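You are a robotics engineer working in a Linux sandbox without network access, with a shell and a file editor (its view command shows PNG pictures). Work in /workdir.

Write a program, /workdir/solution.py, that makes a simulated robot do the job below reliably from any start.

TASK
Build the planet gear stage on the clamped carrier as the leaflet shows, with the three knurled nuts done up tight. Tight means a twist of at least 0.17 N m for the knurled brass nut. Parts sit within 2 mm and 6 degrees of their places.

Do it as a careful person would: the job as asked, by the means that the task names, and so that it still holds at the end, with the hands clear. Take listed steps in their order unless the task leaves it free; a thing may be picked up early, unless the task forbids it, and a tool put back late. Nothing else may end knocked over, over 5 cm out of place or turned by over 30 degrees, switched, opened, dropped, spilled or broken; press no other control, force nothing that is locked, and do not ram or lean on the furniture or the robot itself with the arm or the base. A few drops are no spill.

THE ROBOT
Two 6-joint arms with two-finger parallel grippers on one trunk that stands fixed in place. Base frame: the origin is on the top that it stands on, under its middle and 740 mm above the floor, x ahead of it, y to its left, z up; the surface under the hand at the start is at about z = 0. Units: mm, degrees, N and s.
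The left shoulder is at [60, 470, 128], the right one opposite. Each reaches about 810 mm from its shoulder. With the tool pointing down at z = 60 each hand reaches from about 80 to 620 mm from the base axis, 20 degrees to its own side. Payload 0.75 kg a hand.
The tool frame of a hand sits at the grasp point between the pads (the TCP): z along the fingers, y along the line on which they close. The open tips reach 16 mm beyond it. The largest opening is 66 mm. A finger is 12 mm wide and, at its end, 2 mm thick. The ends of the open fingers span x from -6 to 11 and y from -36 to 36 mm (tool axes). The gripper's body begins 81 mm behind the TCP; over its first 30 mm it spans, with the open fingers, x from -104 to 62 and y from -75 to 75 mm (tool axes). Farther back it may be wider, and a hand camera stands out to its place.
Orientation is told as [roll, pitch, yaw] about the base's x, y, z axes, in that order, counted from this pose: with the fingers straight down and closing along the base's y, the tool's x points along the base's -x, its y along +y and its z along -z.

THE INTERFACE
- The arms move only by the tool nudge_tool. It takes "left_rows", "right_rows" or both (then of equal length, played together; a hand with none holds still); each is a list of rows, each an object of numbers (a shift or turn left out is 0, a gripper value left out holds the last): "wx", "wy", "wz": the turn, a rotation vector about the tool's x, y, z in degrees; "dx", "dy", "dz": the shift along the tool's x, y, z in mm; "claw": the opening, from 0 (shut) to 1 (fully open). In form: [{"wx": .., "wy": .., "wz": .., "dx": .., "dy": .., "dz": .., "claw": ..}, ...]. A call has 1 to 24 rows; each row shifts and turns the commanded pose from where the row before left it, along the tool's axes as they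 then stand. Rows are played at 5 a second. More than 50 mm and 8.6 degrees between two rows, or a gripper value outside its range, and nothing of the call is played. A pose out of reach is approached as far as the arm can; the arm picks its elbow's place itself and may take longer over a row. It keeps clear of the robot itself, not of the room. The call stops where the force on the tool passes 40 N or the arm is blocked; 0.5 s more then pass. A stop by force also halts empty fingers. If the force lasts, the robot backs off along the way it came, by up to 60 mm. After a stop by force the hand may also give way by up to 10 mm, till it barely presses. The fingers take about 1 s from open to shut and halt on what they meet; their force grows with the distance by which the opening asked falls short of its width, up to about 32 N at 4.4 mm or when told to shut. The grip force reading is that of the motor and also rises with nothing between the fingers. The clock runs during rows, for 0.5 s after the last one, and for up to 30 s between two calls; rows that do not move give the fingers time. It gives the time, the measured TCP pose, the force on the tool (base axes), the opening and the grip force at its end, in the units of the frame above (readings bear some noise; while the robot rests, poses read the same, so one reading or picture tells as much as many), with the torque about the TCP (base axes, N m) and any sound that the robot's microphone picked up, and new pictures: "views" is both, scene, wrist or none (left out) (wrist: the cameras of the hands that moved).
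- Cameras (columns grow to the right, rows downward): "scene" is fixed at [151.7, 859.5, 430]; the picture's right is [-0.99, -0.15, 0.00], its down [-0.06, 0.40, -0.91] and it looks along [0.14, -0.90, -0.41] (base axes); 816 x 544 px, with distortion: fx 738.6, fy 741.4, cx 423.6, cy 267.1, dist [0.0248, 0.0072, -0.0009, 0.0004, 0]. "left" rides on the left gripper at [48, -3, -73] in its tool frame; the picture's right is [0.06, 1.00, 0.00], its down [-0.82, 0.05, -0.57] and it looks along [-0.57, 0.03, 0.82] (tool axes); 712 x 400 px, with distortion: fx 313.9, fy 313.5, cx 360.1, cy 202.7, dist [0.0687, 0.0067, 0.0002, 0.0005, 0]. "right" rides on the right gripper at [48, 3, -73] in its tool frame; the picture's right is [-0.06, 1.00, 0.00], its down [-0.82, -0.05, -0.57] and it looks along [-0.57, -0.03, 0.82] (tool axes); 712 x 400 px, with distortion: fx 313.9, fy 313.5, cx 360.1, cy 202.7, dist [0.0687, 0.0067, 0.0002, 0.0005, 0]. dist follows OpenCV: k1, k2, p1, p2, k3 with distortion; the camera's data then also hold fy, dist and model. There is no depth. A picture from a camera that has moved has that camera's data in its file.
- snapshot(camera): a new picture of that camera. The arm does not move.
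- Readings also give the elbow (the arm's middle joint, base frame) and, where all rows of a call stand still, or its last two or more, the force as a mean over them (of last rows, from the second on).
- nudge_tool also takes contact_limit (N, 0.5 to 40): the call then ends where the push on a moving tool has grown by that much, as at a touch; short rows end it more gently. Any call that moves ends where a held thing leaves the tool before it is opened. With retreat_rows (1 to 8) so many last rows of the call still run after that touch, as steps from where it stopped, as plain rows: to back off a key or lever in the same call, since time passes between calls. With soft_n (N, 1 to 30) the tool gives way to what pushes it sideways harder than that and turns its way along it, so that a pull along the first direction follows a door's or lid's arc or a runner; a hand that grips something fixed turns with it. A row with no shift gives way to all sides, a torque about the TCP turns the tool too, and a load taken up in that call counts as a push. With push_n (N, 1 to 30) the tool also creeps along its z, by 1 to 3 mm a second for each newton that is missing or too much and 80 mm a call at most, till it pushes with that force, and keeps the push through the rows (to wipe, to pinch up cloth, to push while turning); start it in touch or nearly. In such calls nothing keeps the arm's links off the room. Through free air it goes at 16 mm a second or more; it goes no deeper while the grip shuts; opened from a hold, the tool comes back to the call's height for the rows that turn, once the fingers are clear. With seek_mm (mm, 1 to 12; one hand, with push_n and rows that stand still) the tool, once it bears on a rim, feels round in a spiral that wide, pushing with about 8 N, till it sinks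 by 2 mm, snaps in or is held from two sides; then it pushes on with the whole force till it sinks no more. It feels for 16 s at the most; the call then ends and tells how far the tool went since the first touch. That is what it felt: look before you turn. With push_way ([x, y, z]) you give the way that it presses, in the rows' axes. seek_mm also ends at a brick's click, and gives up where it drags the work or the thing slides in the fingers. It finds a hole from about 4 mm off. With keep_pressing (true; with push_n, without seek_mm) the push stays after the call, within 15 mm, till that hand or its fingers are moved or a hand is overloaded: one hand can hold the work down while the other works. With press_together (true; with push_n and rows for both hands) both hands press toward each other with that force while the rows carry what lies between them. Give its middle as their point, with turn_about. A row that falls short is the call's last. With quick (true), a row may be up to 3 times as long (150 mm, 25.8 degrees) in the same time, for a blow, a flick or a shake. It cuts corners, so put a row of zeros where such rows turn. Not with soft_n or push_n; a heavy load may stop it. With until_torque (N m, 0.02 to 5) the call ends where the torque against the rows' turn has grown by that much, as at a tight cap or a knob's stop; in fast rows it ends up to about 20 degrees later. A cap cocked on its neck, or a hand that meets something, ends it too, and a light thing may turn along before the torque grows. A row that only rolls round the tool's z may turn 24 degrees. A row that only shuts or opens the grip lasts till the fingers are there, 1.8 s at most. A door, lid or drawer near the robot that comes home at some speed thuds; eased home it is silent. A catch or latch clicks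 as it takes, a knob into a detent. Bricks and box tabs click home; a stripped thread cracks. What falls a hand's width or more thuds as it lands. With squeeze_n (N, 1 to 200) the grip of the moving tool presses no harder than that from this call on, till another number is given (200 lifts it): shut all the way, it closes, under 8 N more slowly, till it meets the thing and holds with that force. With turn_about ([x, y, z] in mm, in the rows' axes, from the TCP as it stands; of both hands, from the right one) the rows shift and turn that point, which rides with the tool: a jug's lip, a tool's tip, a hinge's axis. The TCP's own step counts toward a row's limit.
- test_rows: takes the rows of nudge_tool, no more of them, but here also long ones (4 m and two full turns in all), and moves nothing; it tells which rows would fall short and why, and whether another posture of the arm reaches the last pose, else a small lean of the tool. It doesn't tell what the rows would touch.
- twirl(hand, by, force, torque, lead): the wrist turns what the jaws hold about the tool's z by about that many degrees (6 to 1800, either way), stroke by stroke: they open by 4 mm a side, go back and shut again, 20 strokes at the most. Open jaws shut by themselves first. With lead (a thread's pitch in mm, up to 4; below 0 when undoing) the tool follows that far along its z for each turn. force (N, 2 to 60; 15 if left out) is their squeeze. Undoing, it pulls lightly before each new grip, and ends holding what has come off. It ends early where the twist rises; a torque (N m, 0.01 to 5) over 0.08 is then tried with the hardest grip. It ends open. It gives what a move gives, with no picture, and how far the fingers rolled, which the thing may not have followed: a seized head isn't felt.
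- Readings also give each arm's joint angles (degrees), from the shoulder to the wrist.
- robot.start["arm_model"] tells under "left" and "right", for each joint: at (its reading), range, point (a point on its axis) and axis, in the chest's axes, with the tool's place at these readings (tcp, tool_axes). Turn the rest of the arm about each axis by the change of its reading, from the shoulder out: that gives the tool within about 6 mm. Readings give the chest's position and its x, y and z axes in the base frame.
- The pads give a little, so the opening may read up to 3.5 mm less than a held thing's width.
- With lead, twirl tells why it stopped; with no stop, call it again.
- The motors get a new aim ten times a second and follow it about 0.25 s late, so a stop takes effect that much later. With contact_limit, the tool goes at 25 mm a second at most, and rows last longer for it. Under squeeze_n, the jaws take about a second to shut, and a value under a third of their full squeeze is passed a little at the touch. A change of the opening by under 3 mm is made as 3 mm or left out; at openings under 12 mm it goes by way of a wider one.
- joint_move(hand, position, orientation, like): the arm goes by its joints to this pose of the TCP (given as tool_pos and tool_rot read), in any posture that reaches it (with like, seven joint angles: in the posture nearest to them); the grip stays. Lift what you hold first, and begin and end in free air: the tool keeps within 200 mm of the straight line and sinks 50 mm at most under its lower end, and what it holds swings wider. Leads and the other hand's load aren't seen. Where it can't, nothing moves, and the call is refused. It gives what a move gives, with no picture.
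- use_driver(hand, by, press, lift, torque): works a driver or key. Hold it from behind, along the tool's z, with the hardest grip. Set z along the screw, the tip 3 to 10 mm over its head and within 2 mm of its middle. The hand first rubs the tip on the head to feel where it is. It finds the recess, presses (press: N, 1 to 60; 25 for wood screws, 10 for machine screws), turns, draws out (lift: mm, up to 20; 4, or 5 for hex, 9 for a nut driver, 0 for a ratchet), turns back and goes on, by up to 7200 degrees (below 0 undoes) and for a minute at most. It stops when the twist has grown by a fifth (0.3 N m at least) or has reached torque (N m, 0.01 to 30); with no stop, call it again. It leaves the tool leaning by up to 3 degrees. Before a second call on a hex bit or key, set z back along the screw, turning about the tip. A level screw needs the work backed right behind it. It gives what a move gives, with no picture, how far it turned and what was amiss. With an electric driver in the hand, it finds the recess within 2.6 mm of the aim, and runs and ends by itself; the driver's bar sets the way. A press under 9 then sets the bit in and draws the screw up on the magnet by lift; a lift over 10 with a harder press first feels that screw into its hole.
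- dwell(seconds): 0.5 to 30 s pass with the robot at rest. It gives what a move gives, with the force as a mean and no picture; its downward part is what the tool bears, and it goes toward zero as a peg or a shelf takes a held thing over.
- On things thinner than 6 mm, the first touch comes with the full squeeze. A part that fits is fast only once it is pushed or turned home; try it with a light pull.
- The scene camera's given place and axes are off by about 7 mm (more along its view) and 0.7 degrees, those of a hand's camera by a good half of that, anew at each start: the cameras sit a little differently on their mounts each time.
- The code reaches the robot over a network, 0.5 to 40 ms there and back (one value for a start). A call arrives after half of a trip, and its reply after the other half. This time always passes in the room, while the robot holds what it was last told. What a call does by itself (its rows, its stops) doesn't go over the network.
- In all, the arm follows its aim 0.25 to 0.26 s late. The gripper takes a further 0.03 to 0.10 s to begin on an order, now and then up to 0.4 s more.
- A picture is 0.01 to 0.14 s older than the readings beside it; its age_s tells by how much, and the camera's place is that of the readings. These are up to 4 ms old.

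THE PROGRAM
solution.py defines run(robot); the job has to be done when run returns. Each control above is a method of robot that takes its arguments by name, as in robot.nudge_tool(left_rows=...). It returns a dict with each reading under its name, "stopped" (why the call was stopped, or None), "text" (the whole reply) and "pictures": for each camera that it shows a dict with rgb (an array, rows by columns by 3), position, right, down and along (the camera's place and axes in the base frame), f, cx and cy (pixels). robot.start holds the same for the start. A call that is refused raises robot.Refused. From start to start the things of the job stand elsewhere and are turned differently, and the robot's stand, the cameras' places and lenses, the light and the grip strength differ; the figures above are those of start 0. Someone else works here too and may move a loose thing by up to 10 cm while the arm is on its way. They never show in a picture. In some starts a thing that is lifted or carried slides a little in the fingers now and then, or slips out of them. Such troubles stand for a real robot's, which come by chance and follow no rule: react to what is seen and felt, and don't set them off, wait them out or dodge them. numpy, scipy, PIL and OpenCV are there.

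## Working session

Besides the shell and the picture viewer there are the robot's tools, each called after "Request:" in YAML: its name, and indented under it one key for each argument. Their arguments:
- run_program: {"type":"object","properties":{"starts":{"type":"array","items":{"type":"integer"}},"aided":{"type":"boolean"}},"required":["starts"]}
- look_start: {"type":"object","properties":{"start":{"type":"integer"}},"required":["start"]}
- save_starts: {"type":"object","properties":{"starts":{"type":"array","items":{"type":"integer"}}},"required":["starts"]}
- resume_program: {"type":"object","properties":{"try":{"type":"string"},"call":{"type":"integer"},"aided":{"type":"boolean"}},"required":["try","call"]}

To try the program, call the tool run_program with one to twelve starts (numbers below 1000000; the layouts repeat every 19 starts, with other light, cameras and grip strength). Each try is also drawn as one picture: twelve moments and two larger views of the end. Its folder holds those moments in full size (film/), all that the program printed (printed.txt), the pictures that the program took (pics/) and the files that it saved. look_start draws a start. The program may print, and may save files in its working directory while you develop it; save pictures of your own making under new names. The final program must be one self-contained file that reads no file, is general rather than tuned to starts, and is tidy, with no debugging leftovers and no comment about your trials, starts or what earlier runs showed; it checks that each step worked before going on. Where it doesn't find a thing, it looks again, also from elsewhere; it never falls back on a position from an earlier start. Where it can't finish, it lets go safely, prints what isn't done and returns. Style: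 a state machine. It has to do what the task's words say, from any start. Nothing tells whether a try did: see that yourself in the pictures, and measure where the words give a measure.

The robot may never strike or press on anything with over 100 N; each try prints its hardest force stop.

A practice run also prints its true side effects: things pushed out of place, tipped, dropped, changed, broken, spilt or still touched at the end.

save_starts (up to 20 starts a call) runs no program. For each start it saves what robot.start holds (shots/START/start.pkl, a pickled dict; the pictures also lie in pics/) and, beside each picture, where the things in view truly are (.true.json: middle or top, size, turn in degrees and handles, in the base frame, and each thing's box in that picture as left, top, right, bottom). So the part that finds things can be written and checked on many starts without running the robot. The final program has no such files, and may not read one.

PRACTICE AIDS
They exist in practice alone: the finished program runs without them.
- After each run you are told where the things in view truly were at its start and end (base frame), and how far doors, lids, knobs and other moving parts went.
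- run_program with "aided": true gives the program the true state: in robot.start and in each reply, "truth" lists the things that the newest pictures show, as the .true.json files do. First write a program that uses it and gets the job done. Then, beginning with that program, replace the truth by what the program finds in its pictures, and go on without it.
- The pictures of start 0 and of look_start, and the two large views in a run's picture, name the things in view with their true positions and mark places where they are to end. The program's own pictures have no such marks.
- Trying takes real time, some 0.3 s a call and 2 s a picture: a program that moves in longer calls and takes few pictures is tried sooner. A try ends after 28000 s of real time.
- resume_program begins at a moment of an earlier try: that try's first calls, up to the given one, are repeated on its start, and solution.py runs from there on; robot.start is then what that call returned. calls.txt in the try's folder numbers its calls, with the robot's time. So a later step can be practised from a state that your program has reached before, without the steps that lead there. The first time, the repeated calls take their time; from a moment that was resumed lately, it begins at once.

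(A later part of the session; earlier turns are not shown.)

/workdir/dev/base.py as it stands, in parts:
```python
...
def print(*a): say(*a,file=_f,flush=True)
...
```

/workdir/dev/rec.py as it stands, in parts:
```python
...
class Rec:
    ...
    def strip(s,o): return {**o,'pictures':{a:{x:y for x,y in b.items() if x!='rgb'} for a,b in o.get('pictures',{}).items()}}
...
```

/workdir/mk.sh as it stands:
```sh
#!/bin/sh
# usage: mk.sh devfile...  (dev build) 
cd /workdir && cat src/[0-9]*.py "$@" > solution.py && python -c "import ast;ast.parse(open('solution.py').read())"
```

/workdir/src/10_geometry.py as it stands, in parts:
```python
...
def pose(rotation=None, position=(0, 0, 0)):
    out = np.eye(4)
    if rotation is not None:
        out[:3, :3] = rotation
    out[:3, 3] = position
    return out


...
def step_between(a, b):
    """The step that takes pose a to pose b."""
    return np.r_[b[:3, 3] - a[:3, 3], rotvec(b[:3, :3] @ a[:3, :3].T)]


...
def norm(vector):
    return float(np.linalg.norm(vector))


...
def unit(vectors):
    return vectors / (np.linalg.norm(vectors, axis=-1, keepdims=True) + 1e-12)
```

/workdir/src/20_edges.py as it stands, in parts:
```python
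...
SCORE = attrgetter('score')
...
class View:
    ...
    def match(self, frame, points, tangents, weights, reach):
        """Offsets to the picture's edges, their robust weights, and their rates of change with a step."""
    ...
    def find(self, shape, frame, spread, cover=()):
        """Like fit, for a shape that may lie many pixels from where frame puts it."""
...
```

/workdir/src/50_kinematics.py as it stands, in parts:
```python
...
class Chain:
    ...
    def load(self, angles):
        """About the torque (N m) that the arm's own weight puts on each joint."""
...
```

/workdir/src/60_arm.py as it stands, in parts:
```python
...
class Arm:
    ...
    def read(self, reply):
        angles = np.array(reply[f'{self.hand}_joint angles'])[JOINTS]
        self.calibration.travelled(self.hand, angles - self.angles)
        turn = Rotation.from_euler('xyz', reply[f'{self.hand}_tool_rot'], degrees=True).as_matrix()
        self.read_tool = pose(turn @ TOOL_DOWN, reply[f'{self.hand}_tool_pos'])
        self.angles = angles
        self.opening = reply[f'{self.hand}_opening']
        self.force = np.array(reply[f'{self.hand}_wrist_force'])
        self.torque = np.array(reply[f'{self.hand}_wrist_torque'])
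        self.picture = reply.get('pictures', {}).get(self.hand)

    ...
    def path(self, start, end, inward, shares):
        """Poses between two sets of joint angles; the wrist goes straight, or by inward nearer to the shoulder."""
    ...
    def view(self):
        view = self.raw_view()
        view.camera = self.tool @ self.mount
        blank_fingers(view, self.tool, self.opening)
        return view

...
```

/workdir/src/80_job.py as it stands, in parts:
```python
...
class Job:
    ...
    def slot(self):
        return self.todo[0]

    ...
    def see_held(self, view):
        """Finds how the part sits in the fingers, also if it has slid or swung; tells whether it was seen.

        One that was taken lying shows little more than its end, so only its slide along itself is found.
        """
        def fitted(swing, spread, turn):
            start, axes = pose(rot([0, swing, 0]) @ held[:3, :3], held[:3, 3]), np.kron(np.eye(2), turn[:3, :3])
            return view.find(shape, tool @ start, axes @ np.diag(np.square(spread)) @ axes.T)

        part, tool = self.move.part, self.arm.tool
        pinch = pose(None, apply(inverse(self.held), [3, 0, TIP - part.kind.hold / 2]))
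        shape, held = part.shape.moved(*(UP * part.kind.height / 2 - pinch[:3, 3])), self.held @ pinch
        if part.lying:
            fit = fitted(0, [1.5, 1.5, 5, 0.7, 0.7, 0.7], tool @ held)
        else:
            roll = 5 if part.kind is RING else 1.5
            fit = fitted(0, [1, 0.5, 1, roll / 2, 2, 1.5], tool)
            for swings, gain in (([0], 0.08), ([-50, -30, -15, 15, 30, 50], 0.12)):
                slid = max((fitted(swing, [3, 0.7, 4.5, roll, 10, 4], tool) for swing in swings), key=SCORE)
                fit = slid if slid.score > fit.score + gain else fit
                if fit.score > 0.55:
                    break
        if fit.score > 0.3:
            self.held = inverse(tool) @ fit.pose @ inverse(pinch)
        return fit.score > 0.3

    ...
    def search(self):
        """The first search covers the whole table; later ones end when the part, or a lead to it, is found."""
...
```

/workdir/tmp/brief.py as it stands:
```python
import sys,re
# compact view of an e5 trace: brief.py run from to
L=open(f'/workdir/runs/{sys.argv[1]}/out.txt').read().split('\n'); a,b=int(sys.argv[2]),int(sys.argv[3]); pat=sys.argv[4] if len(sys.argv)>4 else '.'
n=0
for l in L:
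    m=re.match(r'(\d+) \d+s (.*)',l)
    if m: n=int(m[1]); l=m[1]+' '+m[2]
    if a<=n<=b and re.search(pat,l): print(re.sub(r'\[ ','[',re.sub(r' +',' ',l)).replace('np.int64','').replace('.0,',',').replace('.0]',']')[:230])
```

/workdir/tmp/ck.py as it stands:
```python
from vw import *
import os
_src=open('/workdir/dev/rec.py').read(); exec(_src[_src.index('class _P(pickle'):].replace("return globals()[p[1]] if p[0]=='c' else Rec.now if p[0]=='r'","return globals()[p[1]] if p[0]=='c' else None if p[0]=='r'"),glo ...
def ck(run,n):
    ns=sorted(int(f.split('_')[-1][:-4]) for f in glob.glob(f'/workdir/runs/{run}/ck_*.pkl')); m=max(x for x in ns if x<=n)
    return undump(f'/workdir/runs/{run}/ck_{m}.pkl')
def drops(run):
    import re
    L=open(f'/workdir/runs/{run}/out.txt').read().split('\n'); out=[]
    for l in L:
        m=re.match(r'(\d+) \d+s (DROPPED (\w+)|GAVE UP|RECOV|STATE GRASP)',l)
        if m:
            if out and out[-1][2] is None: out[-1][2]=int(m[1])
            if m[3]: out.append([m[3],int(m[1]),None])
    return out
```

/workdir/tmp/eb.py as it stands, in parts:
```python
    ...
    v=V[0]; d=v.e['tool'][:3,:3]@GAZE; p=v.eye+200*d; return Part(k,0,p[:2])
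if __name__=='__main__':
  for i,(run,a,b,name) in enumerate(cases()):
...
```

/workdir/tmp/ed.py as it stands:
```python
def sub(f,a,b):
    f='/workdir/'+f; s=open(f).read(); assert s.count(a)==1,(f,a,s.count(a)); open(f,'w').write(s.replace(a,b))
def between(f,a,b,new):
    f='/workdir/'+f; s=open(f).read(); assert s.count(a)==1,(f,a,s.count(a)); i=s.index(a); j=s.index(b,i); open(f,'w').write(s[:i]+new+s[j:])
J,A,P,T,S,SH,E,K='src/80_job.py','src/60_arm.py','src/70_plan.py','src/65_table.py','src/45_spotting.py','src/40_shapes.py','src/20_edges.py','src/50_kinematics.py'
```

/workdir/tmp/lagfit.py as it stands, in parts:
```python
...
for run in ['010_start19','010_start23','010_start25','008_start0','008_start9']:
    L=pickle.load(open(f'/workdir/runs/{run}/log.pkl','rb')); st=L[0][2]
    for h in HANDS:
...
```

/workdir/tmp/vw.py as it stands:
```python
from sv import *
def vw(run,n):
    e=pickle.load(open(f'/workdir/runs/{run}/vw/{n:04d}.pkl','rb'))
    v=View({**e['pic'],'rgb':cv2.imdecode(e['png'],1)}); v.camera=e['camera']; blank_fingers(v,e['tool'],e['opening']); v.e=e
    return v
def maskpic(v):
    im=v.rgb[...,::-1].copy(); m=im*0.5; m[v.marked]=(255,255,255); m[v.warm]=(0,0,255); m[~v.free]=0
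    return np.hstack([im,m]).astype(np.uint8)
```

```bash
cd /workdir; sed -n 95,256p src/20_edges.py; grep -h "held" runs/02[1-9]*/out.txt | grep -v "held tilt" | awk '{ if ($NF>5) print }' | wc -l
```

```text
class View:
    """A picture, the pose of its camera, and the pixels that the fingers leave free."""

    def __init__(self, picture):
        self.rgb = picture['rgb'].astype(np.float32)
        self.focal = np.array([picture['f'], picture.get('fy', picture['f'])])
        self.centre = np.array([picture['cx'], picture['cy']])
        self.dist = np.array(picture.get('dist', np.zeros(5)), float)
        axes = np.array([picture['right'], picture['down'], picture['along']]).T
        self.camera = pose(Rotation.from_matrix(axes).as_matrix(), picture['position'])
        self.free = np.ones(self.rgb.shape[:2], bool)
        self.smooth = cv2.GaussianBlur(self.rgb, (0, 0), 0.7)

    @property
    def eye(self):
        return self.camera[:3, 3]

    def without(self, mask):
        """The same view with fewer free pixels."""
        view = copy(self)
        view.tint, view.free = self.tint, self.free & ~mask
        return view

    def project(self, points):
        local = apply(inverse(self.camera), points)
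        flat = local[..., :2] / np.maximum(local[..., 2:], 1.0)
        x, y = flat[..., 0], flat[..., 1]
        r2 = np.minimum(x * x + y * y, 4.0)
        k1, k2, p1, p2, k3 = self.dist
        gain = 1 + r2 * (k1 + r2 * (k2 + r2 * k3))
        bent = np.stack([x * gain + 2 * p1 * x * y + p2 * (r2 + 2 * x * x),
                         y * gain + 2 * p2 * x * y + p1 * (r2 + 2 * y * y)], -1)
        return bent * self.focal + self.centre

    def rays(self, pixels):
        lens = np.array([[self.focal[0], 0, self.centre[0]], [0, self.focal[1], self.centre[1]], [0, 0, 1]])
        flat = cv2.undistortPoints(np.array(pixels, float).reshape(-1, 1, 2), lens, self.dist).reshape(-1, 2)
        return np.c_[flat, np.ones(len(flat))] @ self.camera[:3, :3].T

    def on_level(self, pixels, z):
        """Where the rays through the pixels meet the level z."""
        rays = self.rays(pixels)
        return self.eye + rays * ((z - self.eye[2]) / np.minimum(rays[:, 2:], -0.05))

    def shows(self, pixels, border=3):
        height, width = self.free.shape
        u, v = np.round(pixels).astype(int).T
        inside = (u >= border) & (u < width - border) & (v >= border) & (v < height - border)
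        return inside & self.free[np.clip(v, 0, height - 1), np.clip(u, 0, width - 1)]

    def edges(self, shape, frame, cover=(), pitch=3.0):
        """The shape's visible edge points, their tangents and weights, about pitch pixels apart.

        cover lists the (shape, pose) pairs of other things that may be in the way.
        """
        eye = apply(inverse(frame), self.eye)
        points, tangents, weights = shape.samples(eye, pitch * norm(eye) / self.focal[0])
        world = apply(frame, points)
        keep = self.shows(self.project(world))
        keep[keep] = ~shape.hides(points[keep], eye)
        for other, other_frame in cover:
            back = inverse(other_frame)
            keep[keep] = ~other.hides(apply(back, world[keep]), apply(back, self.eye), 0.7)
        return points[keep], tangents[keep], weights[keep]

    def normals(self, frame, points, tangents):
        """The pixels of edge points and the edges' normals there."""
        pixels = self.project(apply(frame, points))
        along = unit(self.project(apply(frame, points + 0.1 * tangents)) - pixels)
        return pixels, along[:, ::-1] * (1, -1)

    def nearest_edges(self, pixels, normals, reach):
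        """Offset along each normal to the likeliest edge within reach, and that edge's contrast."""
        offsets = np.arange(-np.ceil(reach) - 1, np.ceil(reach) + 1.1, 0.5)
        grid = (pixels[:, None] + offsets[:, None] * normals[:, None]).astype(np.float32)
        aside = (0.8 * normals[:, None, ::-1] * (1, -1)).astype(np.float32)
        profile = sum(cv2.remap(self.smooth, grid + side * aside, None, cv2.INTER_CUBIC,
                                borderMode=cv2.BORDER_REPLICATE) for side in (-1, 1)) / 2
        slope = np.linalg.norm(profile[:, 2:] - profile[:, :-2], axis=2)
        before, here, after = slope[:, :-2], slope[:, 1:-1], slope[:, 2:]
        contrast = here / (profile[:, 2:-2].mean(2) + 40)
        merit = np.sqrt(contrast) * np.exp(-(offsets[2:-2] / reach) ** 2) * (here >= before) * (here > after)
        at = np.arange(len(pixels)), merit.argmax(1)
        fine = 0.25 * (before[at] - after[at]) / np.minimum(before[at] - 2 * here[at] + after[at], -1e-6)
        return offsets[2:-2][at[1]] + np.clip(fine, -0.25, 0.25), contrast[at] * (merit[at] > 0)

    def match(self, frame, points, tangents, weights, reach):
        """Offsets to the picture's edges, their robust weights, and their rates of change with a step."""
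        pixels, normals = self.normals(frame, points, tangents)
        offsets, contrast = self.nearest_edges(pixels, normals, reach)
        trust = weights * np.clip(contrast / 0.08 - 0.25, 0, 1) / (1 + (offsets / (0.4 * reach)) ** 2) ** 2
        world = apply(frame, points)
        shift = np.stack([((self.project(world + 0.1 * axis) - pixels) * normals).sum(1) * 10
                          for axis in np.eye(3)], 1)
        return offsets, trust, np.c_[shift, np.radians(np.cross(world - frame[:3, 3], shift))]

    def fit(self, shape, frame, spread, cover=(), reaches=(4, 3, 2, 1.5, 1.5), prior=None):
        """Pose of the shape that lays its edges on the picture's, starting at frame.

        spread gives how far the pose may lie from the prior (frame, if left out): six standard
        deviations or their covariance.
        """
        prior = frame if prior is None else prior
        spread = np.asarray(spread, float)
        stiffness = np.linalg.inv(spread if spread.ndim == 2 else np.diag(spread ** 2))
        for reach in reaches:
            points, tangents, weights = self.edges(shape, frame, cover)
            if len(points) < 8:
                return Fit(frame, 0.0, len(points), np.zeros((6, 6)))
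            for _ in range(2):
                offsets, trust, rates = self.match(frame, points, tangents, weights, reach)
                weighted = rates.T * trust * (1.5 / reach) ** 2
                info = weighted @ rates
                pull = weighted @ offsets + stiffness @ step_between(frame, prior)
                frame = stepped(frame, np.linalg.solve(info + stiffness, pull))
        return Fit(frame, float(trust.sum() / weights.sum()), len(points), info)

    def find(self, shape, frame, spread, cover=()):
        """Like fit, for a shape that may lie many pixels from where frame puts it."""
        sight = unit(frame[:3, 3] - self.eye)
        deep = np.sqrt(sight @ spread[:3, :3] @ sight)
        radius = 2 + 3 * np.sqrt(np.linalg.eigvalsh(spread[:3, :3])[-1])
        starts = [self.search(shape, shifted(frame, depth * sight), radius, cover)
                  for depth in ((-1.3 * deep, 0, 1.3 * deep) if deep > 4 else (0,))]
        if abs(self.project(starts[0][:3, 3]) - self.project(frame[:3, 3])).max() > 2:
            starts.append(frame)
        reaches = (9, 7, 5, 4, 3, 2, 2) if radius > 12 else (5, 3, 2, 2)
        return max((self.fit(shape, start, spread, cover, reaches, frame) for start in starts), key=SCORE)

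    def search(self, shape, frame, radius, cover=()):
        """The frame, shifted across the line of sight by up to radius mm to where its edges fit best."""
        points, tangents, weights = self.edges(shape, frame, cover, pitch=4.0)
        if len(points) < 8:
            return frame
        middle = apply(frame, points.mean(0))
        depth = (middle - self.eye) @ self.camera[:3, 2]
        span = int(np.ceil(radius * self.focal[0] / depth))
        pixels, normals = self.normals(frame, points, tangents)
        ways = np.round(bearing_of(normals.T) / 22.5).astype(int) % 8
        maps = np.pad(self.edge_maps, ((0, 0), (span, span), (span, span)), constant_values=0.15)
        votes = np.zeros((2 * span + 1, 2 * span + 1), np.float32)
        for (u, v), way, weight in zip(np.round(pixels).astype(int), ways, weights):
            votes += weight * maps[way, v:v + 2 * span + 1, u:u + 2 * span + 1]
        best = np.array(np.unravel_index(votes.argmax(), votes.shape))[::-1] - span
        return shifted(frame, self.eye + depth * self.rays(self.project(middle) + best)[0] - middle)

    @cached_property
    def edge_maps(self):
        """For eight directions, how clearly each pixel lies on an edge across that direction."""
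        image = cv2.GaussianBlur(self.rgb, (0, 0), 1.2)
        light = image.mean(2, keepdims=True) + 40
        gx, gy = (cv2.Sobel(image, -1, *order, scale=0.125) / light for order in ((1, 0), (0, 1)))
        xx, xy, yy = (gx * gx).sum(2), (gx * gy).sum(2), (gy * gy).sum(2)
        total = xx + yy + 1e-9
        strength = np.clip(np.sqrt(total) / 0.08 - 0.15, 0, 1)
        maps = []
        for way in range(8):
            c, s = polar(1, 22.5 * way).astype(np.float32)
            maps.append(np.where(self.free, strength * ((c * c * xx + 2 * c * s * xy + s * s * yy) / total) ** 3, 0.15))
        return np.array(maps, np.float32)

435
```

```bash
cd /workdir; python - <<'EOF'
import re,glob
names='pin pin pin bush bush bush planet planet planet ring sun plate bearing nut nut nut'.split()
tot={};
for f in sorted(glob.glob('runs/02[1-9]*/out.txt')):
    st=None
    for l in open(f):
        m=re.search(r'STATE (\w+) (\d+)',l)
        if m: st=(m[1],names[min(int(m[2]),15)])
        m=re.match(r'(\d+) \d+s   held ([\d.]+)/([\d.]+) n(\d+) \[(.*)\]',l)
        if m:
            s=[float(x) for x in m[5].split()]; tot[st[1]]=tot.get(st[1],0)+1
            if abs(s[3])+abs(s[4])>10: print(f[5:-8],st,l.strip()[:120])
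print(tot)
EOF
ls runs/024_start147/pics | sed -n 30,60p | tr '\n' ' '
```

```text
024_start146 ('LOWER', 'pin') 40 147s   held 0.41/0.69 n98 [ -6.2   0.2   5.3  -1.1 -24.4  -2.1] h -14.5 sw 27
024_start146 ('SET_DOWN', 'pin') 44 158s   held 0.34/0.61 n74 [ 7.  -0.  -7.6  0.7 24.5  1. ] h 10.9 sw 3
024_start146 ('SET_DOWN', 'pin') 78 232s   held 0.41/0.57 n93 [ -7.8  -0.1   3.5  -0.2 -23.1  -0.3] h -0.3 sw 35
024_start146 ('GRASP', 'pin') 129 366s   held 0.51/0.72 n93 [-18.6   0.5  -5.6  -0.4 -29.4  -0.7] h 82.8 sw 29
024_start146 ('SET_DOWN', 'pin') 132 373s   held 0.49/0.74 n65 [18.4 -0.5  5.4  0.4 29.1  0.5] h 4.9 sw 0
024_start146 ('GRASP', 'pin') 147 415s   held 0.21/0.73 n117 [16.8 -0.1 15.   0.  25.  -0.1] h 59.7 sw 25
024_start146 ('GRASP', 'planet') 325 880s   held 0.53/0.92 n125 [  1.2  -0.  -15.1   0.2  46.7  -0.3] h 72.0 sw 47
024_start147 ('LOWER', 'pin') 42 158s   held 0.50/0.66 n95 [-17.8   1.2  -6.9  -0.6 -30.2  -1.4] h -6.1 sw 32
024_start147 ('GRASP', 'pin') 66 231s   held 0.19/0.71 n78 [24.4  2.3 15.  -1.  29.8 -2.1] h 53.6 sw 30
024_start147 ('GRASP', 'pin') 83 278s   held 0.47/0.70 n85 [15.2  0.2  8.8 -0.1 28.6 -0.4] h 65.5 sw 29
024_start147 ('GRASP', 'pin') 104 343s   held 0.26/0.82 n73 [19.7  1.7 15.1 -0.8 25.8 -2.4] h 57.2 sw 26
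024_start147 ('GRASP', 'pin') 121 389s   held 0.20/0.73 n42 [19.1  1.7 15.  -0.8 25.9 -2.6] h 57.3 sw 26
024_start147 ('GRASP', 'pin') 138 434s   held 0.18/0.63 n71 [17.9  1.3 13.  -0.8 24.2 -1.5] h 60.2 sw 24
024_start147 ('GRASP', 'pin') 155 478s   held 0.24/0.59 n40 [13.4  0.1  7.9  0.  26.9 -0.4] h 66.5 sw 27
024_start147 ('GRASP', 'pin') 171 522s   held 0.17/0.62 n78 [15.  -0.   8.6  0.  28.3 -0. ] h 65.1 sw 28
029_start116 ('INSERT', 'nut') 697 1848s   held 0.25/0.50 n667 [ -2.7  -0.   -0.4   0.3 -15.8  -0. ] h 4.9 sw 26
029_start116 ('INSERT', 'nut') 716 1913s   held 0.22/0.50 n662 [ -2.3  -0.    0.1   0.2 -15.7  -0.5] h 5.1 sw 30
029_start116 ('INSERT', 'nut') 739 1988s   held 0.15/0.38 n179 [ 2.4  0.   1.   0.1 14.8 -0.3] h 5.9 sw 26
029_start116 ('INSERT', 'nut') 740 1994s   held 0.13/0.46 n270 [ 2.  -0.2  0.6 -0.3 14.7  0.2] h 5.9 sw 40
{'pin': 268, 'bush': 179, 'planet': 178, 'ring': 57, 'sun': 68, 'plate': 65, 'bearing': 58, 'nut': 130}
025_right.png 027_right.json 027_right.png 029_right.json 029_right.png 030_right.json 030_right.png 034_left.json 034_left.png 035_left.json 035_left.png 037_left.json 037_left.png 038_left.json 038_left.png 040_left.json 040_left.png 043_right.json 043_right.png 044_right.json 044_right.png 047_left.json 047_left.png 049_left.json 049_left.png 050_left.json 050_left.png 054_left.json 054_left.png 055_left.json 055_left.png 
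```

```bash
cd /workdir; cat > tmp/e4.py <<'EOF'
from ed import *
sub(J,"""            return view.find(shape, tool @ start, axes @ np.diag(np.square(spread)) @ axes.T)

""","""            return view.find(shape, tool @ start, axes @ np.diag(np.square(spread)) @ axes.T)

        def merit(fit):
            \"\"\"Seen end on, a part shows only its top face, which fits however it hangs.\"\"\"
            return fit.score * min(0.5 + 1.5 * norm(np.cross(unit(fit.pose[:3, 3] - view.eye), fit.pose[:3, 2])), 1)

""")
sub(J,"""for swing in swings), key=SCORE)
                fit = slid if slid.score > fit.score + gain else fit""","""for swing in swings), key=merit)
                fit = slid if merit(slid) > fit.score + gain else fit""")
EOF
cd tmp; python e4.py; cd ..; ./mk.sh; cat runs/024_start147/pics/040_left.json | head -c 600; cat > tmp/hr.py <<'EOF'
from ck import *
import json,re
def picture(run,log,n,hand):
    while hand not in log[n][2].get('pictures',{}): n-=1
    p=log[n][2]['pictures'][hand]
    best=min(glob.glob(f'/workdir/runs/{run}/pics/*_{hand}.json'),key=lambda f:norm(np.subtract(J_(f)['position'],p['position']))+abs(int(os.path.basename(f).split('_')[0])-n)*1e-4)
    return {**p,'rgb':cv2.imread(best[:-5]+'.png')[...,::-1]}
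_J={}
def J_(f):
    if f not in _J: _J[f]=json.load(open(f))
    return _J[f]
def replay(run,first,ns):
    j=ck(run,first); log=pickle.load(open(f'/workdir/runs/{run}/log.pkl','rb'))
    for n in ns:
        a=j.arm; a.read({**log[n][2],'pictures':{a.hand:picture(run,log,n,a.hand)}})
        b=j.held; ok=j.see_held(a.view()); print(run,n,j.slot.kind.name,ok,step_between(b,j.held).round(1),'sw %.0f'%j.swung)
if __name__=='__main__':
    replay('024_start147',36,[37,38,39,40,42,46])
    replay('024_start146',36,[38,39,40,44])
EOF
python tmp/brief.py 024_start146 33 45 | cut -c1-150;  python tmp/hr.py
```

```text
{"position": [478.3, 649.9, 324.1], "right": [0.7866, 0.6175, -0.0123], "down": [0.5612, -0.7063, 0.4315], "along": [0.2577, -0.3462, -0.902], "f": 313.9, "cx": 360.1, "cy": 202.7, "fy": 313.5, "dist": [0.0687, 0.0067, 0.0002, 0.0005, 0], "model": "radial", "age_s": 0.029}33 dip r [-0.2 -0.7 -0.6] F [2.5 -1.4 3.2]
33 see part 0.33 n128 [-0.1 -0.1 -0. 0. ] TRUE [469. 145.] [0, 39] t0 y141.0
34 grip 0 -> 9.0
35 held 0.75/0.76 n72 [-0.1 0. 0.5 -0.1 -1. 0. ] h 75.1 sw 1
35 STATE CARRY 0
36 see car 0.71 n357 [-0.1 -0. 0. -0. ] 
36 held 0.52/0.52 n97 [-0.1 0.1 -0. -0.1 -0.2 0.1] h 72.9 sw 1
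37 see car 0.69 n454 [-0.1 -0. -0.3 0. ] 
37 held 0.83/0.85 n72 [-0.1 -0. 0.3 -0. -0. 0. ] h 45.1 sw 1
37 STATE INSERT 0
38 dip r [-0.8 0.5 -2.5] h 4.5 off 0.9 tilt 0.1 F [2.7 -3.8 3.9]
38 see car 0.57 n508 [-0.4 0.3 -0.3 0.1] 
38 held 0.71/0.74 n72 [0.1 0. 0.2 -0. 0.4 -0. ] h 4.8 sw 1
38 STRESS [-2.4 1.8 -0.1]
39 dip [1.7 -0.4 -6.6] h -11.8 off 1.8 tilt 0.4 F [8.2 -13.1 3. ]
39 held 0.39/0.49 n97 [0.1 -0.4 -1.9 0.3 -2. -0.2] h -9.9 sw 3
39 STATE LOWER 0
40 dip [-0.4 1. 0.2] h -9.7 off 1.1 tilt 0.3 F [-11.1 17.5 3.4]
40 held 0.41/0.69 n98 [-6.2 0.2 5.3 -1.1 -24.4 -2.1] h -14.5 sw 27
41 SETBACK 1 it jammed on its way down at [357. -29.3 143.4]
41 STATE CARRY 0
42 SETBACK 2 it turned in the fingers at [353.3 -22.7 151.9]
42 STATE SET_DOWN 0
44 held 0.34/0.61 n74 [7. -0. -7.6 0.7 24.5 1. ] h 10.9 sw 3
45 dip [6.2 1.7 1.7] F [6. -3.1 9.9]
024_start147 37 pin True [-0.1  0.1  0.2 -0.  -0.1 -0. ] sw 0
024_start147 38 pin True [-0.1  0.1  0.2 -0.1  0.  -0. ] sw 0
024_start147 39 pin True [ 0.1 -0.  -0.2 -0.   0.2  0. ] sw 0
024_start147 40 pin True [-0.9 -0.  -0.1  0.  -1.5  0. ] sw 1
024_start147 42 pin True [ 0.4  0.2 -0.1 -0.3  0.3 -0. ] sw 1
024_start147 46 pin True [ 0.8 -0.1 -1.6  0.  -0.1  0.1] sw 1
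024_start146 38 pin True [-0.   0.   0.3 -0.1  0.1  0. ] sw 1
024_start146 39 pin True [ 0.  -0.3 -1.8  0.3 -2.  -0.2] sw 3
024_start146 40 pin True [-0.2  0.  -0.   0.1  0.1 -0. ] sw 3
024_start146 44 pin True [ 0.4  0.2 -0.1 -0.2  0.7  0.1] sw 2
```

```bash
cd /workdir; ./mk.sh dev/rec.py dev/hooks.py; echo "024_start147 49" > dev/resume.txt
```

```text
(no output)
```

Request:
resume_program:
  try: "024_start147"
  call: 49
  aided: true

```text
start 147: the program ran to its end; ended at 230 s after 14 calls; force stops 0; side effects: pg pin is still touched; picture: runs/030_start147/film.png
truly, at the start (base frame, mm): planet pin middle [188.0, 344.0, 20.0], turned 96.0 degrees; flanged bronze bush middle [278.0, 230.0, 10.0], turned -178.0 degrees; planet gear middle [361.0, 391.0, 8.0], turned 127.0 degrees; planet pin middle [197.0, 149.0, 20.0], turned 9.0 degrees; flanged bronze bush middle [430.0, 195.0, 10.0], turned 74.0 degrees; planet gear middle [483.0, 85.0, 8.0], turned 66.0 degrees; planet pin middle [492.0, 251.0, 20.0], turned 82.0 degrees; flanged bronze bush middle [326.0, 217.0, 10.0], turned -134.0 degrees; toothed ring gear middle [284.0, -87.0, 9.0], turned -111.0 degrees; sun gear shaft middle [260.0, 75.0, 27.0], turned -74.0 degrees; carrier top plate middle [297.0, -232.0, 9.0], turned 122.0 degrees; sun shaft bearing middle [400.0, -166.0, 4.0], turned 136.0 degrees; knurled brass nut middle [211.0, 65.0, 11.0], turned -29.0 degrees; knurled brass nut middle [183.0, -248.0, 11.0], turned -29.0 degrees; knurled brass nut middle [133.0, -307.0, 11.0], turned 101.0 degrees; leaflet middle [647.0, 109.0, 133.0], turned -89.0 degrees
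truly, at the end (base frame, mm): planet pin middle [188.0, 344.0, 20.0], turned 96.0 degrees; flanged bronze bush middle [278.0, 230.0, 10.0], turned -178.0 degrees; planet gear middle [361.0, 391.0, 8.0], turned 127.0 degrees; planet pin middle [210.0, 142.0, 106.0], turned 98.0 degrees; flanged bronze bush middle [430.0, 195.0, 10.0], turned 74.0 degrees; planet gear middle [483.0, 85.0, 8.0], turned 66.0 degrees; planet pin middle [492.0, 251.0, 20.0], turned 82.0 degrees; flanged bronze bush middle [326.0, 217.0, 10.0], turned -134.0 degrees; planet gear middle [142.0, 145.0, 8.0], turned 145.0 degrees; toothed ring gear middle [284.0, -87.0, 9.0], turned -111.0 degrees; sun gear shaft middle [260.0, 75.0, 27.0], turned -74.0 degrees; carrier top plate middle [297.0, -232.0, 9.0], turned 122.0 degrees; knurled brass nut middle [211.0, 65.0, 11.0], turned -29.0 degrees; knurled brass nut middle [183.0, -248.0, 11.0], turned -29.0 degrees; knurled brass nut middle [133.0, -307.0, 11.0], turned 101.0 degrees; leaflet middle [647.0, 109.0, 133.0], turned -89.0 degrees
CRASH
74 230
```

```bash
cd /workdir; python tmp/brief.py 030_start147 49 70 | cut -c1-170
```

```text
49 STATE CHOOSE 0
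49 PLAN pin left cost 0.0 at [217.8 144.3] tilt 0 score 1.00 lean 0 span 10 
49 STATE APPROACH 0
51 SETBACK 4 it was not where it had been seen at [216.8 142.5 151.9]
51 STATE SEARCH 0
52 leads [(0.92, [263, 56], 0.0), (0.56, [212, 145], 0.0), (0.96, [280, 157], 10.0)]
52 truly [([208, 144, 5], 90, 102.0)]
52 STATE INSPECT 0
53 leads [(1.45, [263, 56], 0.0), (1.72, [212, 145], 0.0), (0.18, [287, -0], 10.0)]
53 truly [([208, 144, 5], 90, 102.0)]
54 EXAMINED pin 0 heading 0 [286.7 158.6 29.5] level 10.0 score 0.32 truly [([208, 144, 5], 90, 102.0)]
54 STATE SEARCH 0
54 STATE INSPECT 0
55 leads [(1.45, [263, 56], 0.0), (0.18, [287, -0], 10.0), (1.12, [213, 146], 0.0)]
55 truly [([208, 144, 5], 90, 102.0)]
56 EXAMINED pin 90 heading 15 [213.2 144.7 5. ] level 0.0 score 0.82 truly [([208, 144, 5], 90, 102.0)]
56 STATE CHOOSE 0
56 PLAN pin left cost 8.3 at [213.2 144.7] tilt 90 score 2.00 lean 36 span 10 -> [216. 144.] tilt 0 lean 54
56 STATE APPROACH 0
57 lying True 0.59 [213.8 144.8 5. ] 9 [([208, 144, 5], 90, 102.0)]
58 lying True 0.49 [213.8 144.8 5. ] 15 [([208, 144, 5], 90, 102.0)]
58 STATE GRASP 0
59 dip r [1.8 1.3 0.4] F [1.1 -0.4 2.7]
59 lying True 0.49 [213.7 146.1 5. ] 9 [([208, 144, 5], 90, 102.0)]
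60 dip r [-1.2 2. -0.5] F [-3.4 3.1 3.4]
61 dip r [1. -0.1 0.4] F [1.1 0. 3.2]
62 grip 0 -> 8.7
63 Traceback (most recent call last):
 File "solution.py", line 2578, in run
 JOB[0]=job; globals().get('prepare',lambda job:None)(job); job.run(); trace('END',len(job.todo),job.trouble)
 ~~~~~~~^^
 File "solution.py", line 1828, in run
 self.step()
 ~~~~~~~~~^^
 File "solution.py", line 2569, in _s2
 trace('STATE',j.state.name,16-len(j.todo)); _step(j)
 ~~~~~^^^
 File "solution.py", line 1833, in step
 self.state = getattr(self, self.state.name.lower())()
 ~~~~~~~~~~~~~~~~~~~~~~~~~~~~~~~~~~~~~~^^
 File "solution.py", line 2135, in grasp
 self.see_held(arm.view())
 ~~~~~~~~~~~~~^^^^^^^^^^^^
 File "solution.py", line 2523, in g
 o=f(s,*a,**k); after(s,o,*a,**k); return o
 File "solution.py", line 2550, in _h2
 before=j.held; FITS.clear(); ok=_held(j,view); trace(' held %.2f/%.2f n%d'%(FITS[0][1].score,max(f[1].score for f in FITS[1:]),FITS[-1][1].count),step_between(before,j.h
 ~~~^^^^^^^^^^^^^^^^^^^^^^^^^^^^^^
ValueError: max() iterable argument is empty
```

```bash
cd /workdir; sed -i 's/max(f\[1\].score for f in FITS\[1:\])/max([f[1].score for f in FITS[1:]]+[0])/' dev/hooks.py; ./mk.sh dev/rec.py dev/hooks.py; echo "024_start147 49" > dev/resume.txt
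```

```text
(no output)
```

Request:
resume_program:
  try: "024_start147"
  call: 49
  aided: true

```text
start 147: the program ran to its end; ended at 1741 s after 713 calls; force stops 1, the hardest at 40 N; side effects: none; picture: runs/031_start147/film.png
truly, at the start (base frame, mm): planet pin middle [188.0, 344.0, 20.0], turned 96.0 degrees; flanged bronze bush middle [278.0, 230.0, 10.0], turned -178.0 degrees; planet gear middle [361.0, 391.0, 8.0], turned 127.0 degrees; planet pin middle [197.0, 149.0, 20.0], turned 9.0 degrees; flanged bronze bush middle [430.0, 195.0, 10.0], turned 74.0 degrees; planet gear middle [483.0, 85.0, 8.0], turned 66.0 degrees; planet pin middle [492.0, 251.0, 20.0], turned 82.0 degrees; flanged bronze bush middle [326.0, 217.0, 10.0], turned -134.0 degrees; toothed ring gear middle [284.0, -87.0, 9.0], turned -111.0 degrees; sun gear shaft middle [260.0, 75.0, 27.0], turned -74.0 degrees; carrier top plate middle [297.0, -232.0, 9.0], turned 122.0 degrees; sun shaft bearing middle [400.0, -166.0, 4.0], turned 136.0 degrees; knurled brass nut middle [211.0, 65.0, 11.0], turned -29.0 degrees; knurled brass nut middle [183.0, -248.0, 11.0], turned -29.0 degrees; knurled brass nut middle [133.0, -307.0, 11.0], turned 101.0 degrees; leaflet middle [647.0, 109.0, 133.0], turned -89.0 degrees
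truly, at the end (base frame, mm): planet pin middle [322.0, 99.0, 32.0], turned 146.0 degrees; planet gear middle [362.0, 76.0, 34.0], turned 32.0 degrees; planet pin middle [362.0, 75.0, 32.0], turned -79.0 degrees; planet gear middle [322.0, 51.0, 34.0], turned -160.0 degrees; planet pin middle [322.0, 52.0, 32.0], turned -159.0 degrees; planet gear middle [322.0, 99.0, 34.0], turned -168.0 degrees; toothed ring gear middle [334.0, 74.0, 33.0], turned -50.0 degrees; sun gear shaft middle [335.0, 75.0, 41.0], turned -36.0 degrees; carrier top plate middle [335.0, 75.0, 52.0], turned 150.0 degrees; sun shaft bearing middle [335.0, 75.0, 58.0], turned 142.0 degrees; knurled brass nut middle [349.0, 100.0, 63.0], turned 58.0 degrees; knurled brass nut middle [306.0, 75.0, 63.0], turned -115.0 degrees; knurled brass nut middle [349.0, 50.0, 63.0], turned -134.0 degrees; safety goggles middle [655.0, 525.0, 37.0], turned -105.0 degrees
The stage is built and the three nuts are tight.
2644 1740
```

```bash
cd /workdir; python tmp/brief.py 031_start147 60 800 'SETBACK|STOP|EXAM|RING|PUSH|PLAN|SET |held tilt|NOPLAN' | cut -c1-170; python tmp/tot.py 031; ls runs/031_start147/pics | wc -l; tail -3 runs/031_start147/calls.txt
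```

```text
62 EXAMINED pin 90 heading 17 [213.2 144. 5. ] level 0.0 score 0.82 truly [([208, 144, 5], 90, 102.0)]
62 PLAN pin left cost 8.3 at [213.2 144. ] tilt 90 score 2.00 lean 32 span 10 -> [216. 208.] tilt 0 lean 58
68 held tilt 90 [214.1 144.2 103.5] truly [([209, 143, 105], 90, 100.0)]
71 held tilt 0 [218.1 209.6 44.5] truly []
74 SETBACK 6 it could not be stood up at [229. 212.6 78.6]
74 SET 0 [216. 208.]
78 EXAMINED pin 0 heading 0 [217.8 208.4 19.5] level 0.0 score 0.67 truly []
78 PLAN pin left cost 0.0 at [217.8 208.4] tilt 0 score 2.00 lean 0 span 10 
93 PLAN pin left cost 0.8 at [192.1 343.8] tilt 0 score 2.47 lean 0 span 10 
106 SETBACK 1 it jammed on its way down at [330.1 101. 140.3]
114 PLAN pin left cost 2.4 at [496.7 253.4] tilt 0 score 2.00 lean 4 span 10 
128 PLAN bush left cost 0.1 at [432.5 198.5] tilt 0 score 5.71 lean 0 span 15 
143 PLAN bush left cost 0.2 at [282.9 233.4] tilt 0 score 4.84 lean 0 span 15 
159 PLAN bush left cost 0.1 at [329.5 220.3] tilt 0 score 8.00 lean 0 span 15 
174 PLAN planet left cost 0.0 at [364.7 393.9] tilt 0 score 2.03 lean 0 span 33 
189 PLAN planet left cost 0.7 at [145.9 146.8] tilt 0 score 2.91 lean 0 span 33 
204 PLAN planet left cost 0.6 at [480.2 89.7] tilt 0 score 5.53 lean 0 span 33 
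220 PLAN ring left cost 0.7 at [284.8 -81.3] tilt 0 score 1.24 lean 0 span 12 
227 STOP stopped in row 4 (left hand): the force on the tool passed its limit at 40 N (the readings are from after the []
227 SETBACK 1 the left arm was stopped on its way at [251. -48.4 82.5]
239 PLAN sun left cost 0.0 at [265.6 79.2] tilt 0 score 0.23 lean 0 span 10 
261 PLAN plate right cost 4.0 at [300.8 -225.1] tilt 0 score 2.03 lean 16 span 32 
277 PLAN bearing right cost 4.1 at [402. -162.6] tilt 0 score 1.97 lean 0 span 26 -> [216. -48.] tilt 0 lean 0
287 SETBACK 1 it could not be set down so that a hand can fit it at [218.3 -44.6 57.1]
287 SET 0 [216. -48.]
287 PLAN bearing left cost 0.7 at [216.1 -47.4] tilt 0 score 1.00 lean 0 span 26 
309 RING [-1.2 -1.4] 0.64 n223 [-1.2 -2.2] PUSH
309 STATE PUSH 13
313 PUSHING to 33.00 radius 71.7 z 52.4 lean 0 from [-0.6 -0.8]
318 RING [-1.1 -0.9] 0.56 n216 [-1.2 -1.2] PUSH
318 STATE PUSH 13
323 PUSHING to 30.00 radius 70.5 z 51.7 lean 0 from [-0.7 -0.7]
328 RING [-1.2 -0.6] 0.50 n224 [-1.2 -1.2] PUSH
328 STATE PUSH 13
332 PUSHING to 31.75 radius 71.4 z 51.7 lean 0 from [-0.8 -0.5]
337 RING [-1.1 -0.4] 0.50 n223 [-1.2 -1.2] PUSH
337 STATE PUSH 13
341 PUSHING to 30.25 radius 70.8 z 51.3 lean 0 from [-0.9 -0.4]
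346 RING [-1. -0.5] 0.50 n217 [-1.2 -1.2] CHOOSE
346 PLAN nut left cost 0.0 at [214.9 68.7] tilt 0 score 2.35 lean 0 span 24 
487 PLAN nut right cost 2.9 at [188.6 -239.7] tilt 0 score 3.00 lean 12 span 24 
633 PLAN nut right cost 3.3 at [139.1 -298.9] tilt 0 score 2.50 lean 12 span 24 
031_start147 356 total -192.0 grip 30.0 [38, 27, 34, 30] [-203, 1] [2, 2, 1, 1, 1, 1]
031_start147 498 total 0.0 grip 30.0 [38, 33, 27, 33] [] []
498
760 1735.9 s nudge_tool
761 1739.7 s nudge_tool
762 1740.5 s nudge_toolTraceback (most recent call last):
  File "/workdir/tmp/tot.py", line 17, in <module>
    name,k,o=G[j]; rows=k.get('left_rows') or k.get('right_rows') or []
             ~^^^
IndexError: list index out of range
```

```bash
cd /workdir; python tmp/brief.py 031_start147 100 112 | cut -c1-170; python tmp/brief.py 031_start147 220 239 | cut -c1-170; python tmp/brief.py 031_start147 239 261 | cut -c1-170; cat tmp/tot.py
```

```text
100 see car 0.61 n443 [-0.2 -0.1 0. 0. ] 
100 held 0.67/0.68 n61 [0. 0.1 0. -0.1 0.1 -0. ] h 74.7 sw 0
101 see car 0.66 n434 [0.1 -0.1 0.2 -0. ] 
101 held 0.63/0.67 n61 [-0. -0. 0.2 0. 0.1 0. ] h 46.1 sw 0
101 STATE INSERT 1
102 dip r [-0.9 -0.3 -1.9] h 5.1 off 1.0 tilt 0.2 F [0.2 -1.6 3.9]
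102 see car 0.66 n425 [0.1 0.1 -0.2 0. ] 
102 held 0.51/0.65 n85 [0.2 0.2 0.1 -0.2 0.4 0. ] h 5.1 sw 0
103 dip [-0.1 0.1 -1. ] h -6.0 off 0.2 tilt 0.2 F [0.9 -0.3 2.5]
103 held 0.64/0.69 n58 [-0.9 0.1 0.1 -0.2 -1.1 -0. ] h -6.1 sw 1
103 STATE LOWER 1
104 dip [0.4 0.3 -0.8] h -11.8 off 0.8 tilt 0.5 F [2. -0.6 4.4]
105 dip [0.8 0.5 -1.3] h -13.1 off 1.0 tilt 0.1 F [-1.3 2. 3.4]
105 held 0.41/0.63 n45 [-3. 0.6 0.1 -0.9 -4.2 -0.6] h -13.3 sw 5
106 SETBACK 1 it jammed on its way down at [330.1 101. 140.3]
106 STATE CARRY 1
107 see car 0.60 n418 [0. -0.1 0.1 0. ] 
107 held 0.51/0.78 n61 [3.4 -0.8 0.5 1.1 5.1 0.1] h 75.0 sw 0
108 see car 0.67 n428 [-0.1 0. 0. 0. ] 
108 held 0.66/0.65 n60 [-0. 0. 0.1 -0. 0. -0. ] h 46.9 sw 0
108 STATE INSERT 1
109 dip r [-0.3 0.4 -1.4] h 5.6 off 0.5 tilt 0.0 F [0.7 -0.5 3.6]
109 see car 0.66 n430 [-0. 0.1 -0.2 0. ] 
109 held 0.54/0.57 n83 [0.2 0.2 0. -0.2 0.3 0. ] h 5.8 sw 1
110 dip [0.3 0.3 1. ] h -4.0 off 0.5 tilt 0.2 F [2.2 -1.8 3.6]
110 held 0.62/0.63 n62 [-0.1 -0.1 0.1 0. -0.1 0. ] h -4.1 sw 1
110 STATE LOWER 1
111 dip [0.3 0.4 0.2] h -10.8 off 0.6 tilt 0.1 F [2.6 -2. 3.4]
112 dip [0.3 0.5 -0.3] h -11.1 off 0.7 tilt 0.2 F [2.6 -2. 3.7]
112 held 0.46/0.61 n51 [-2.3 0.3 -0.9 -0.6 -3.8 -0.2] h -10.2 sw 4
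220 see car 0.53 n869 [-0.1 0. 0. -0. ] 
220 placed 0.88 n65 [0. 0.5 -0.7 -0.2 0.1 0. ] TRUE [321. 52.] [26, 42] t0 y-154.0
220 placed 0.87 n69 [-0.3 0.6 0.1 -0.1 0.5 0. ] TRUE [321. 52.] [26, 42] t0 y-154.0
220 STATE CHOOSE 9
220 PLAN ring left cost 0.7 at [284.8 -81.3] tilt 0 score 1.24 lean 0 span 12 
220 STATE APPROACH 9
221 see part 0.66 n222 [0.5 -0.9 -0.2 -0. ] TRUE [284. -87.] [0, 18] t0 y-111.0
222 see part 0.75 n267 [-0.3 0.5 0. 0. ] TRUE [284. -87.] [0, 18] t0 y-111.0
222 STATE GRASP 9
223 dip r [-1.1 0.4 -3.3] F [1.4 -3.7 3.6]
223 see part 0.67 n204 [-0.3 0.1 -0.2 0. ] TRUE [284. -87.] [0, 18] t0 y-111.0
224 dip r [-0.7 0.4 -0.6] F [1.2 0.4 2.6]
225 grip 0 -> 12.0
226 held 0.87/0.86 n153 [-0.4 -0.2 0.7 -0.1 -0.3 0.2] h 51.6 sw 0
226 STATE CARRY 9
227 STOP stopped in row 4 (left hand): the force on the tool passed its limit at 40 N (the readings are from after the []
227 SETBACK 1 the left arm was stopped on its way at [251. -48.4 82.5]
227 STATE BACK_OFF 9
230 STATE CARRY 9
231 see car 0.53 n505 [-0.1 0. -0. -0. ] 
231 held 0.78/0.78 n155 [-0. -0. 0.3 0.2 0.2 0. ] h 48.7 sw 0
232 see car 0.51 n550 [0.1 0.1 -0.1 -0. ] 
232 held 0.73/0.75 n153 [-0.1 -0. 0. -0. -0. 0. ] h 30.9 sw 0
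232 STATE INSERT 9
233 dip r [-0.5 -3.3 -4.7] h 2.1 off 3.4 tilt 0.4 F [1.6 -1.6 -0.7]
233 see car 0.51 n556 [0.2 -0. -0.1 -0. ] 
233 held 0.61/0.61 n156 [0. -0. 0.1 0.1 0.1 -0. ] h 2.0 sw 0
234 dip r [-0.4 -1.4 -1.7] h 5.2 off 1.5 tilt 0.4 F [1.2 -0.7 -0.5]
234 see car 0.52 n539 [0.1 0.1 0.1 -0. ] 
234 held 0.63/0.63 n155 [-0. 0. -0. -0.1 0. 0. ] h 5.1 sw 0
235 dip [-0.1 -0.9 -0.9] h -6.0 off 0.9 tilt 0.3 F [0.3 -1.4 -0.6]
235 held 0.58/0.58 n155 [0. -0.1 -0.1 0.3 -0.1 -0. ] h -6.0 sw 0
235 STATE LOWER 9
236 dip [-0.6 -0.4 -0.6] h -10.9 off 0.8 tilt 0.4 F [1. -1.1 -0.1]
237 dip [-0.3 -0.3 -1.4] h -12.3 off 0.4 tilt 0.2 F [0.6 -0.9 0.9]
237 held 0.70/0.71 n155 [-0.1 -0.1 -0.1 0.2 -0.4 0. ] h -12.3 sw 1
238 grip 18 -> 18.9
238 STATE CHECK 9
239 see car 0.50 n743 [-0.1 0. -0.1 -0. ] 
239 placed 0.78 n186 [-0.5 0.2 -0.1 0.4 -0. 0. ] TRUE [335. 75.] [24, 42] t0 y-52.0
239 placed 0.48 n198 [-5.1 -1. 5.9 2. 0.6 0. ] TRUE [335. 75.] [24, 42] t0 y-52.0
239 STATE CHOOSE 10
239 PLAN sun left cost 0.0 at [265.6 79.2] tilt 0 score 0.23 lean 0 span 10 
239 STATE APPROACH 10
239 see car 0.50 n743 [-0.1 0. -0.1 -0. ] 
239 placed 0.78 n186 [-0.5 0.2 -0.1 0.4 -0. 0. ] TRUE [335. 75.] [24, 42] t0 y-52.0
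239 placed 0.48 n198 [-5.1 -1. 5.9 2. 0.6 0. ] TRUE [335. 75.] [24, 42] t0 y-52.0
239 STATE CHOOSE 10
239 PLAN sun left cost 0.0 at [265.6 79.2] tilt 0 score 0.23 lean 0 span 10 
239 STATE APPROACH 10
240 see part 0.66 n89 [0.1 -0. 0.1 -0. ] TRUE [260. 75.] [0, 54] t0 y-74.0
241 see part 0.59 n138 [0.3 -0. 0. -0. ] TRUE [260. 75.] [0, 54] t0 y-74.0
241 STATE GRASP 10
242 dip r [0.3 -2.6 2. ] F [1. -2.2 3.9]
242 see part 0.60 n162 [0.3 0. 0.1 -0. ] TRUE [260. 75.] [0, 54] t0 y-74.0
243 dip r [0.9 -1.2 -0.1] F [0.5 -1.5 3.6]
244 grip 0 -> 9.0
245 held 0.60/0.62 n105 [-0.3 0.7 0.1 -0.6 -0.2 0. ] h 70.3 sw 1
245 STATE CARRY 10
246 see car 0.51 n622 [-0. -0. 0.2 0. ] 
246 held 0.55/0.54 n189 [-0.3 -0.1 -0. 0.1 -0.3 -0. ] h 68.1 sw 1
247 see car 0.48 n666 [-0.2 -0.2 0. 0. ] 
247 held 0.52/0.53 n199 [-0.1 0.1 0.1 -0.1 -0.1 0. ] h 40.0 sw 1
247 STATE INSERT 10
248 dip r [-0.1 -0.7 -1.1] h 5.9 off 0.7 tilt 0.0 F [1.8 -1.8 3. ]
248 see car 0.47 n703 [-0. 0.1 -0. 0. ] 
248 held 0.60/0.61 n104 [-0.1 -0.3 0. 0.3 -0.1 0. ] h 5.9 sw 1
249 dip [-0.2 -0.5 2.9] h -2.1 off 0.8 tilt 0.3 F [0. 0. 8.1]
250 dip c [1.9 -1.3 4.9] h -3.1 off 2.9 tilt 0.6 F [1.4 -2.2 9.1]
251 held 0.61/0.61 n111 [2.3 -0. -0.5 0.1 2.6 -0. ] h -2.6 sw 2
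251 STATE LOWER 10
252 dip [1.6 -1.6 6.8] h -2.8 off 2.5 tilt 0.4 F [5.8 -7.4 12.6]
253 dip c [1.1 -1.3 7.9] h -2.9 off 2.3 tilt 0.6 F [-1.2 1.5 9. ]
254 dip ct [-1.2 0.4 3.6] h -8.2 off 1.4 tilt 0.5 F [4. -5.5 11.3]
255 dip [-0.7 0.4 6.9] h -8.4 off 0.9 tilt 0.1 F [3. -4.1 12.7]
256 dip c [0.1 0.1 7.9] h -8.5 off 0.1 tilt 0.1 F [2.9 -2.8 15.1]
257 dip ct [2.8 0.4 8.2] h -9.3 off 3.0 tilt 0.4 F [3.4 -3.8 14.5]
258 dip ct [-2. 0.3 1.3] h -17.9 off 2.4 tilt 0.6 F [-1.5 2.1 2.4]
259 dip [-2. 0.3 -0. ] h -17.9 off 2.4 tilt 0.6 F [-0.4 0. 3.6]
259 held 0.44/0.65 n96 [-3.3 -0.7 -3.1 0.6 -4.8 0.1] h -14.8 sw 3
260 grip 16 -> 16.0
260 STATE CHECK 10
261 see car 0.45 n834 [0.1 0. 0.3 -0.1] 
261 placed 0.60 n103 [0.5 0.1 -0. 0.1 -0.5 -0. ] TRUE [335. 75.] [14, 68] t0 y-36.0
261 placed 0.55 n106 [0. 0. 3.4 0.3 -1.2 0. ] TRUE [335. 75.] [14, 68] t0 y-36.0
261 STATE CHOOSE 11
261 PLAN plate right cost 4.0 at [300.8 -225.1] tilt 0 score 2.03 lean 16 span 32 
261 STATE APPROACH 11
import sys,re,glob,pickle,numpy as np
for d in sorted(sum((glob.glob(f'/workdir/runs/{a}*') for a in sys.argv[1:]),[])):
    try: G=pickle.load(open(d+'/log.pkl','rb')); L=open(d+'/out.txt').read().split('\n')
    except Exception: continue
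    S=[int(l.split()[0]) for l in L if 'STATE START_NUT' in l]; E=[int(l.split()[0]) for l in L if 'STATE CHOOSE' in l]
    force=[max(o.get('left_grasp_force',0),o.get('right_grasp_force',0)) for _,_,o in G]
    for s in S:
        e=min([x for x in E if x>s],default=None)
        if not e: continue
        def nut(o,near=None):
            T=[t for t in o.get('truth') or [] if t['name']=='knurled brass nut' and t['centre'][2]>50]
            return max(T,key=lambda t:t['centre'][2],default=None) if near is None else next((t for t in T if np.hypot(*np.subtract(t['centre'][:2],near))<8),None)
        i=s
        while not (G[i][2]['pictures'] and nut(G[i][2])): i-=1
        t=nut(G[i][2]); near=t['centre'][:2]; y=t['yaw']; tot=0; cmd=0; shut=True; seq=[]
        for j in range(s+1,e+1):
            name,k,o=G[j]; rows=k.get('left_rows') or k.get('right_rows') or []
            for r in rows:
                if 'claw' in r: shut=r['claw']==0
                if shut and set(r)=={'wz'}: cmd+=r['wz']
            t=o['pictures'] and nut(o,near)
            if t:
                dy=(y-t['yaw'])%360
                if dy>cmd+25: dy-=360
                tot+=dy; y=t['yaw']; cmd=0; seq.append(int(dy))
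        pk=[max(int(x) for x in re.search(r'\[(.*?)\]',l)[1].split()) for l in L if 'judge' in l and s<int(l.split()[0])<=e]
        print(d[14:],s,'total',tot,'grip %.1f'%np.median([f for f in force[s:e] if f>10]),pk[-4:],[x for x in seq if x][:2],[x for x in seq if x][-6:])
```

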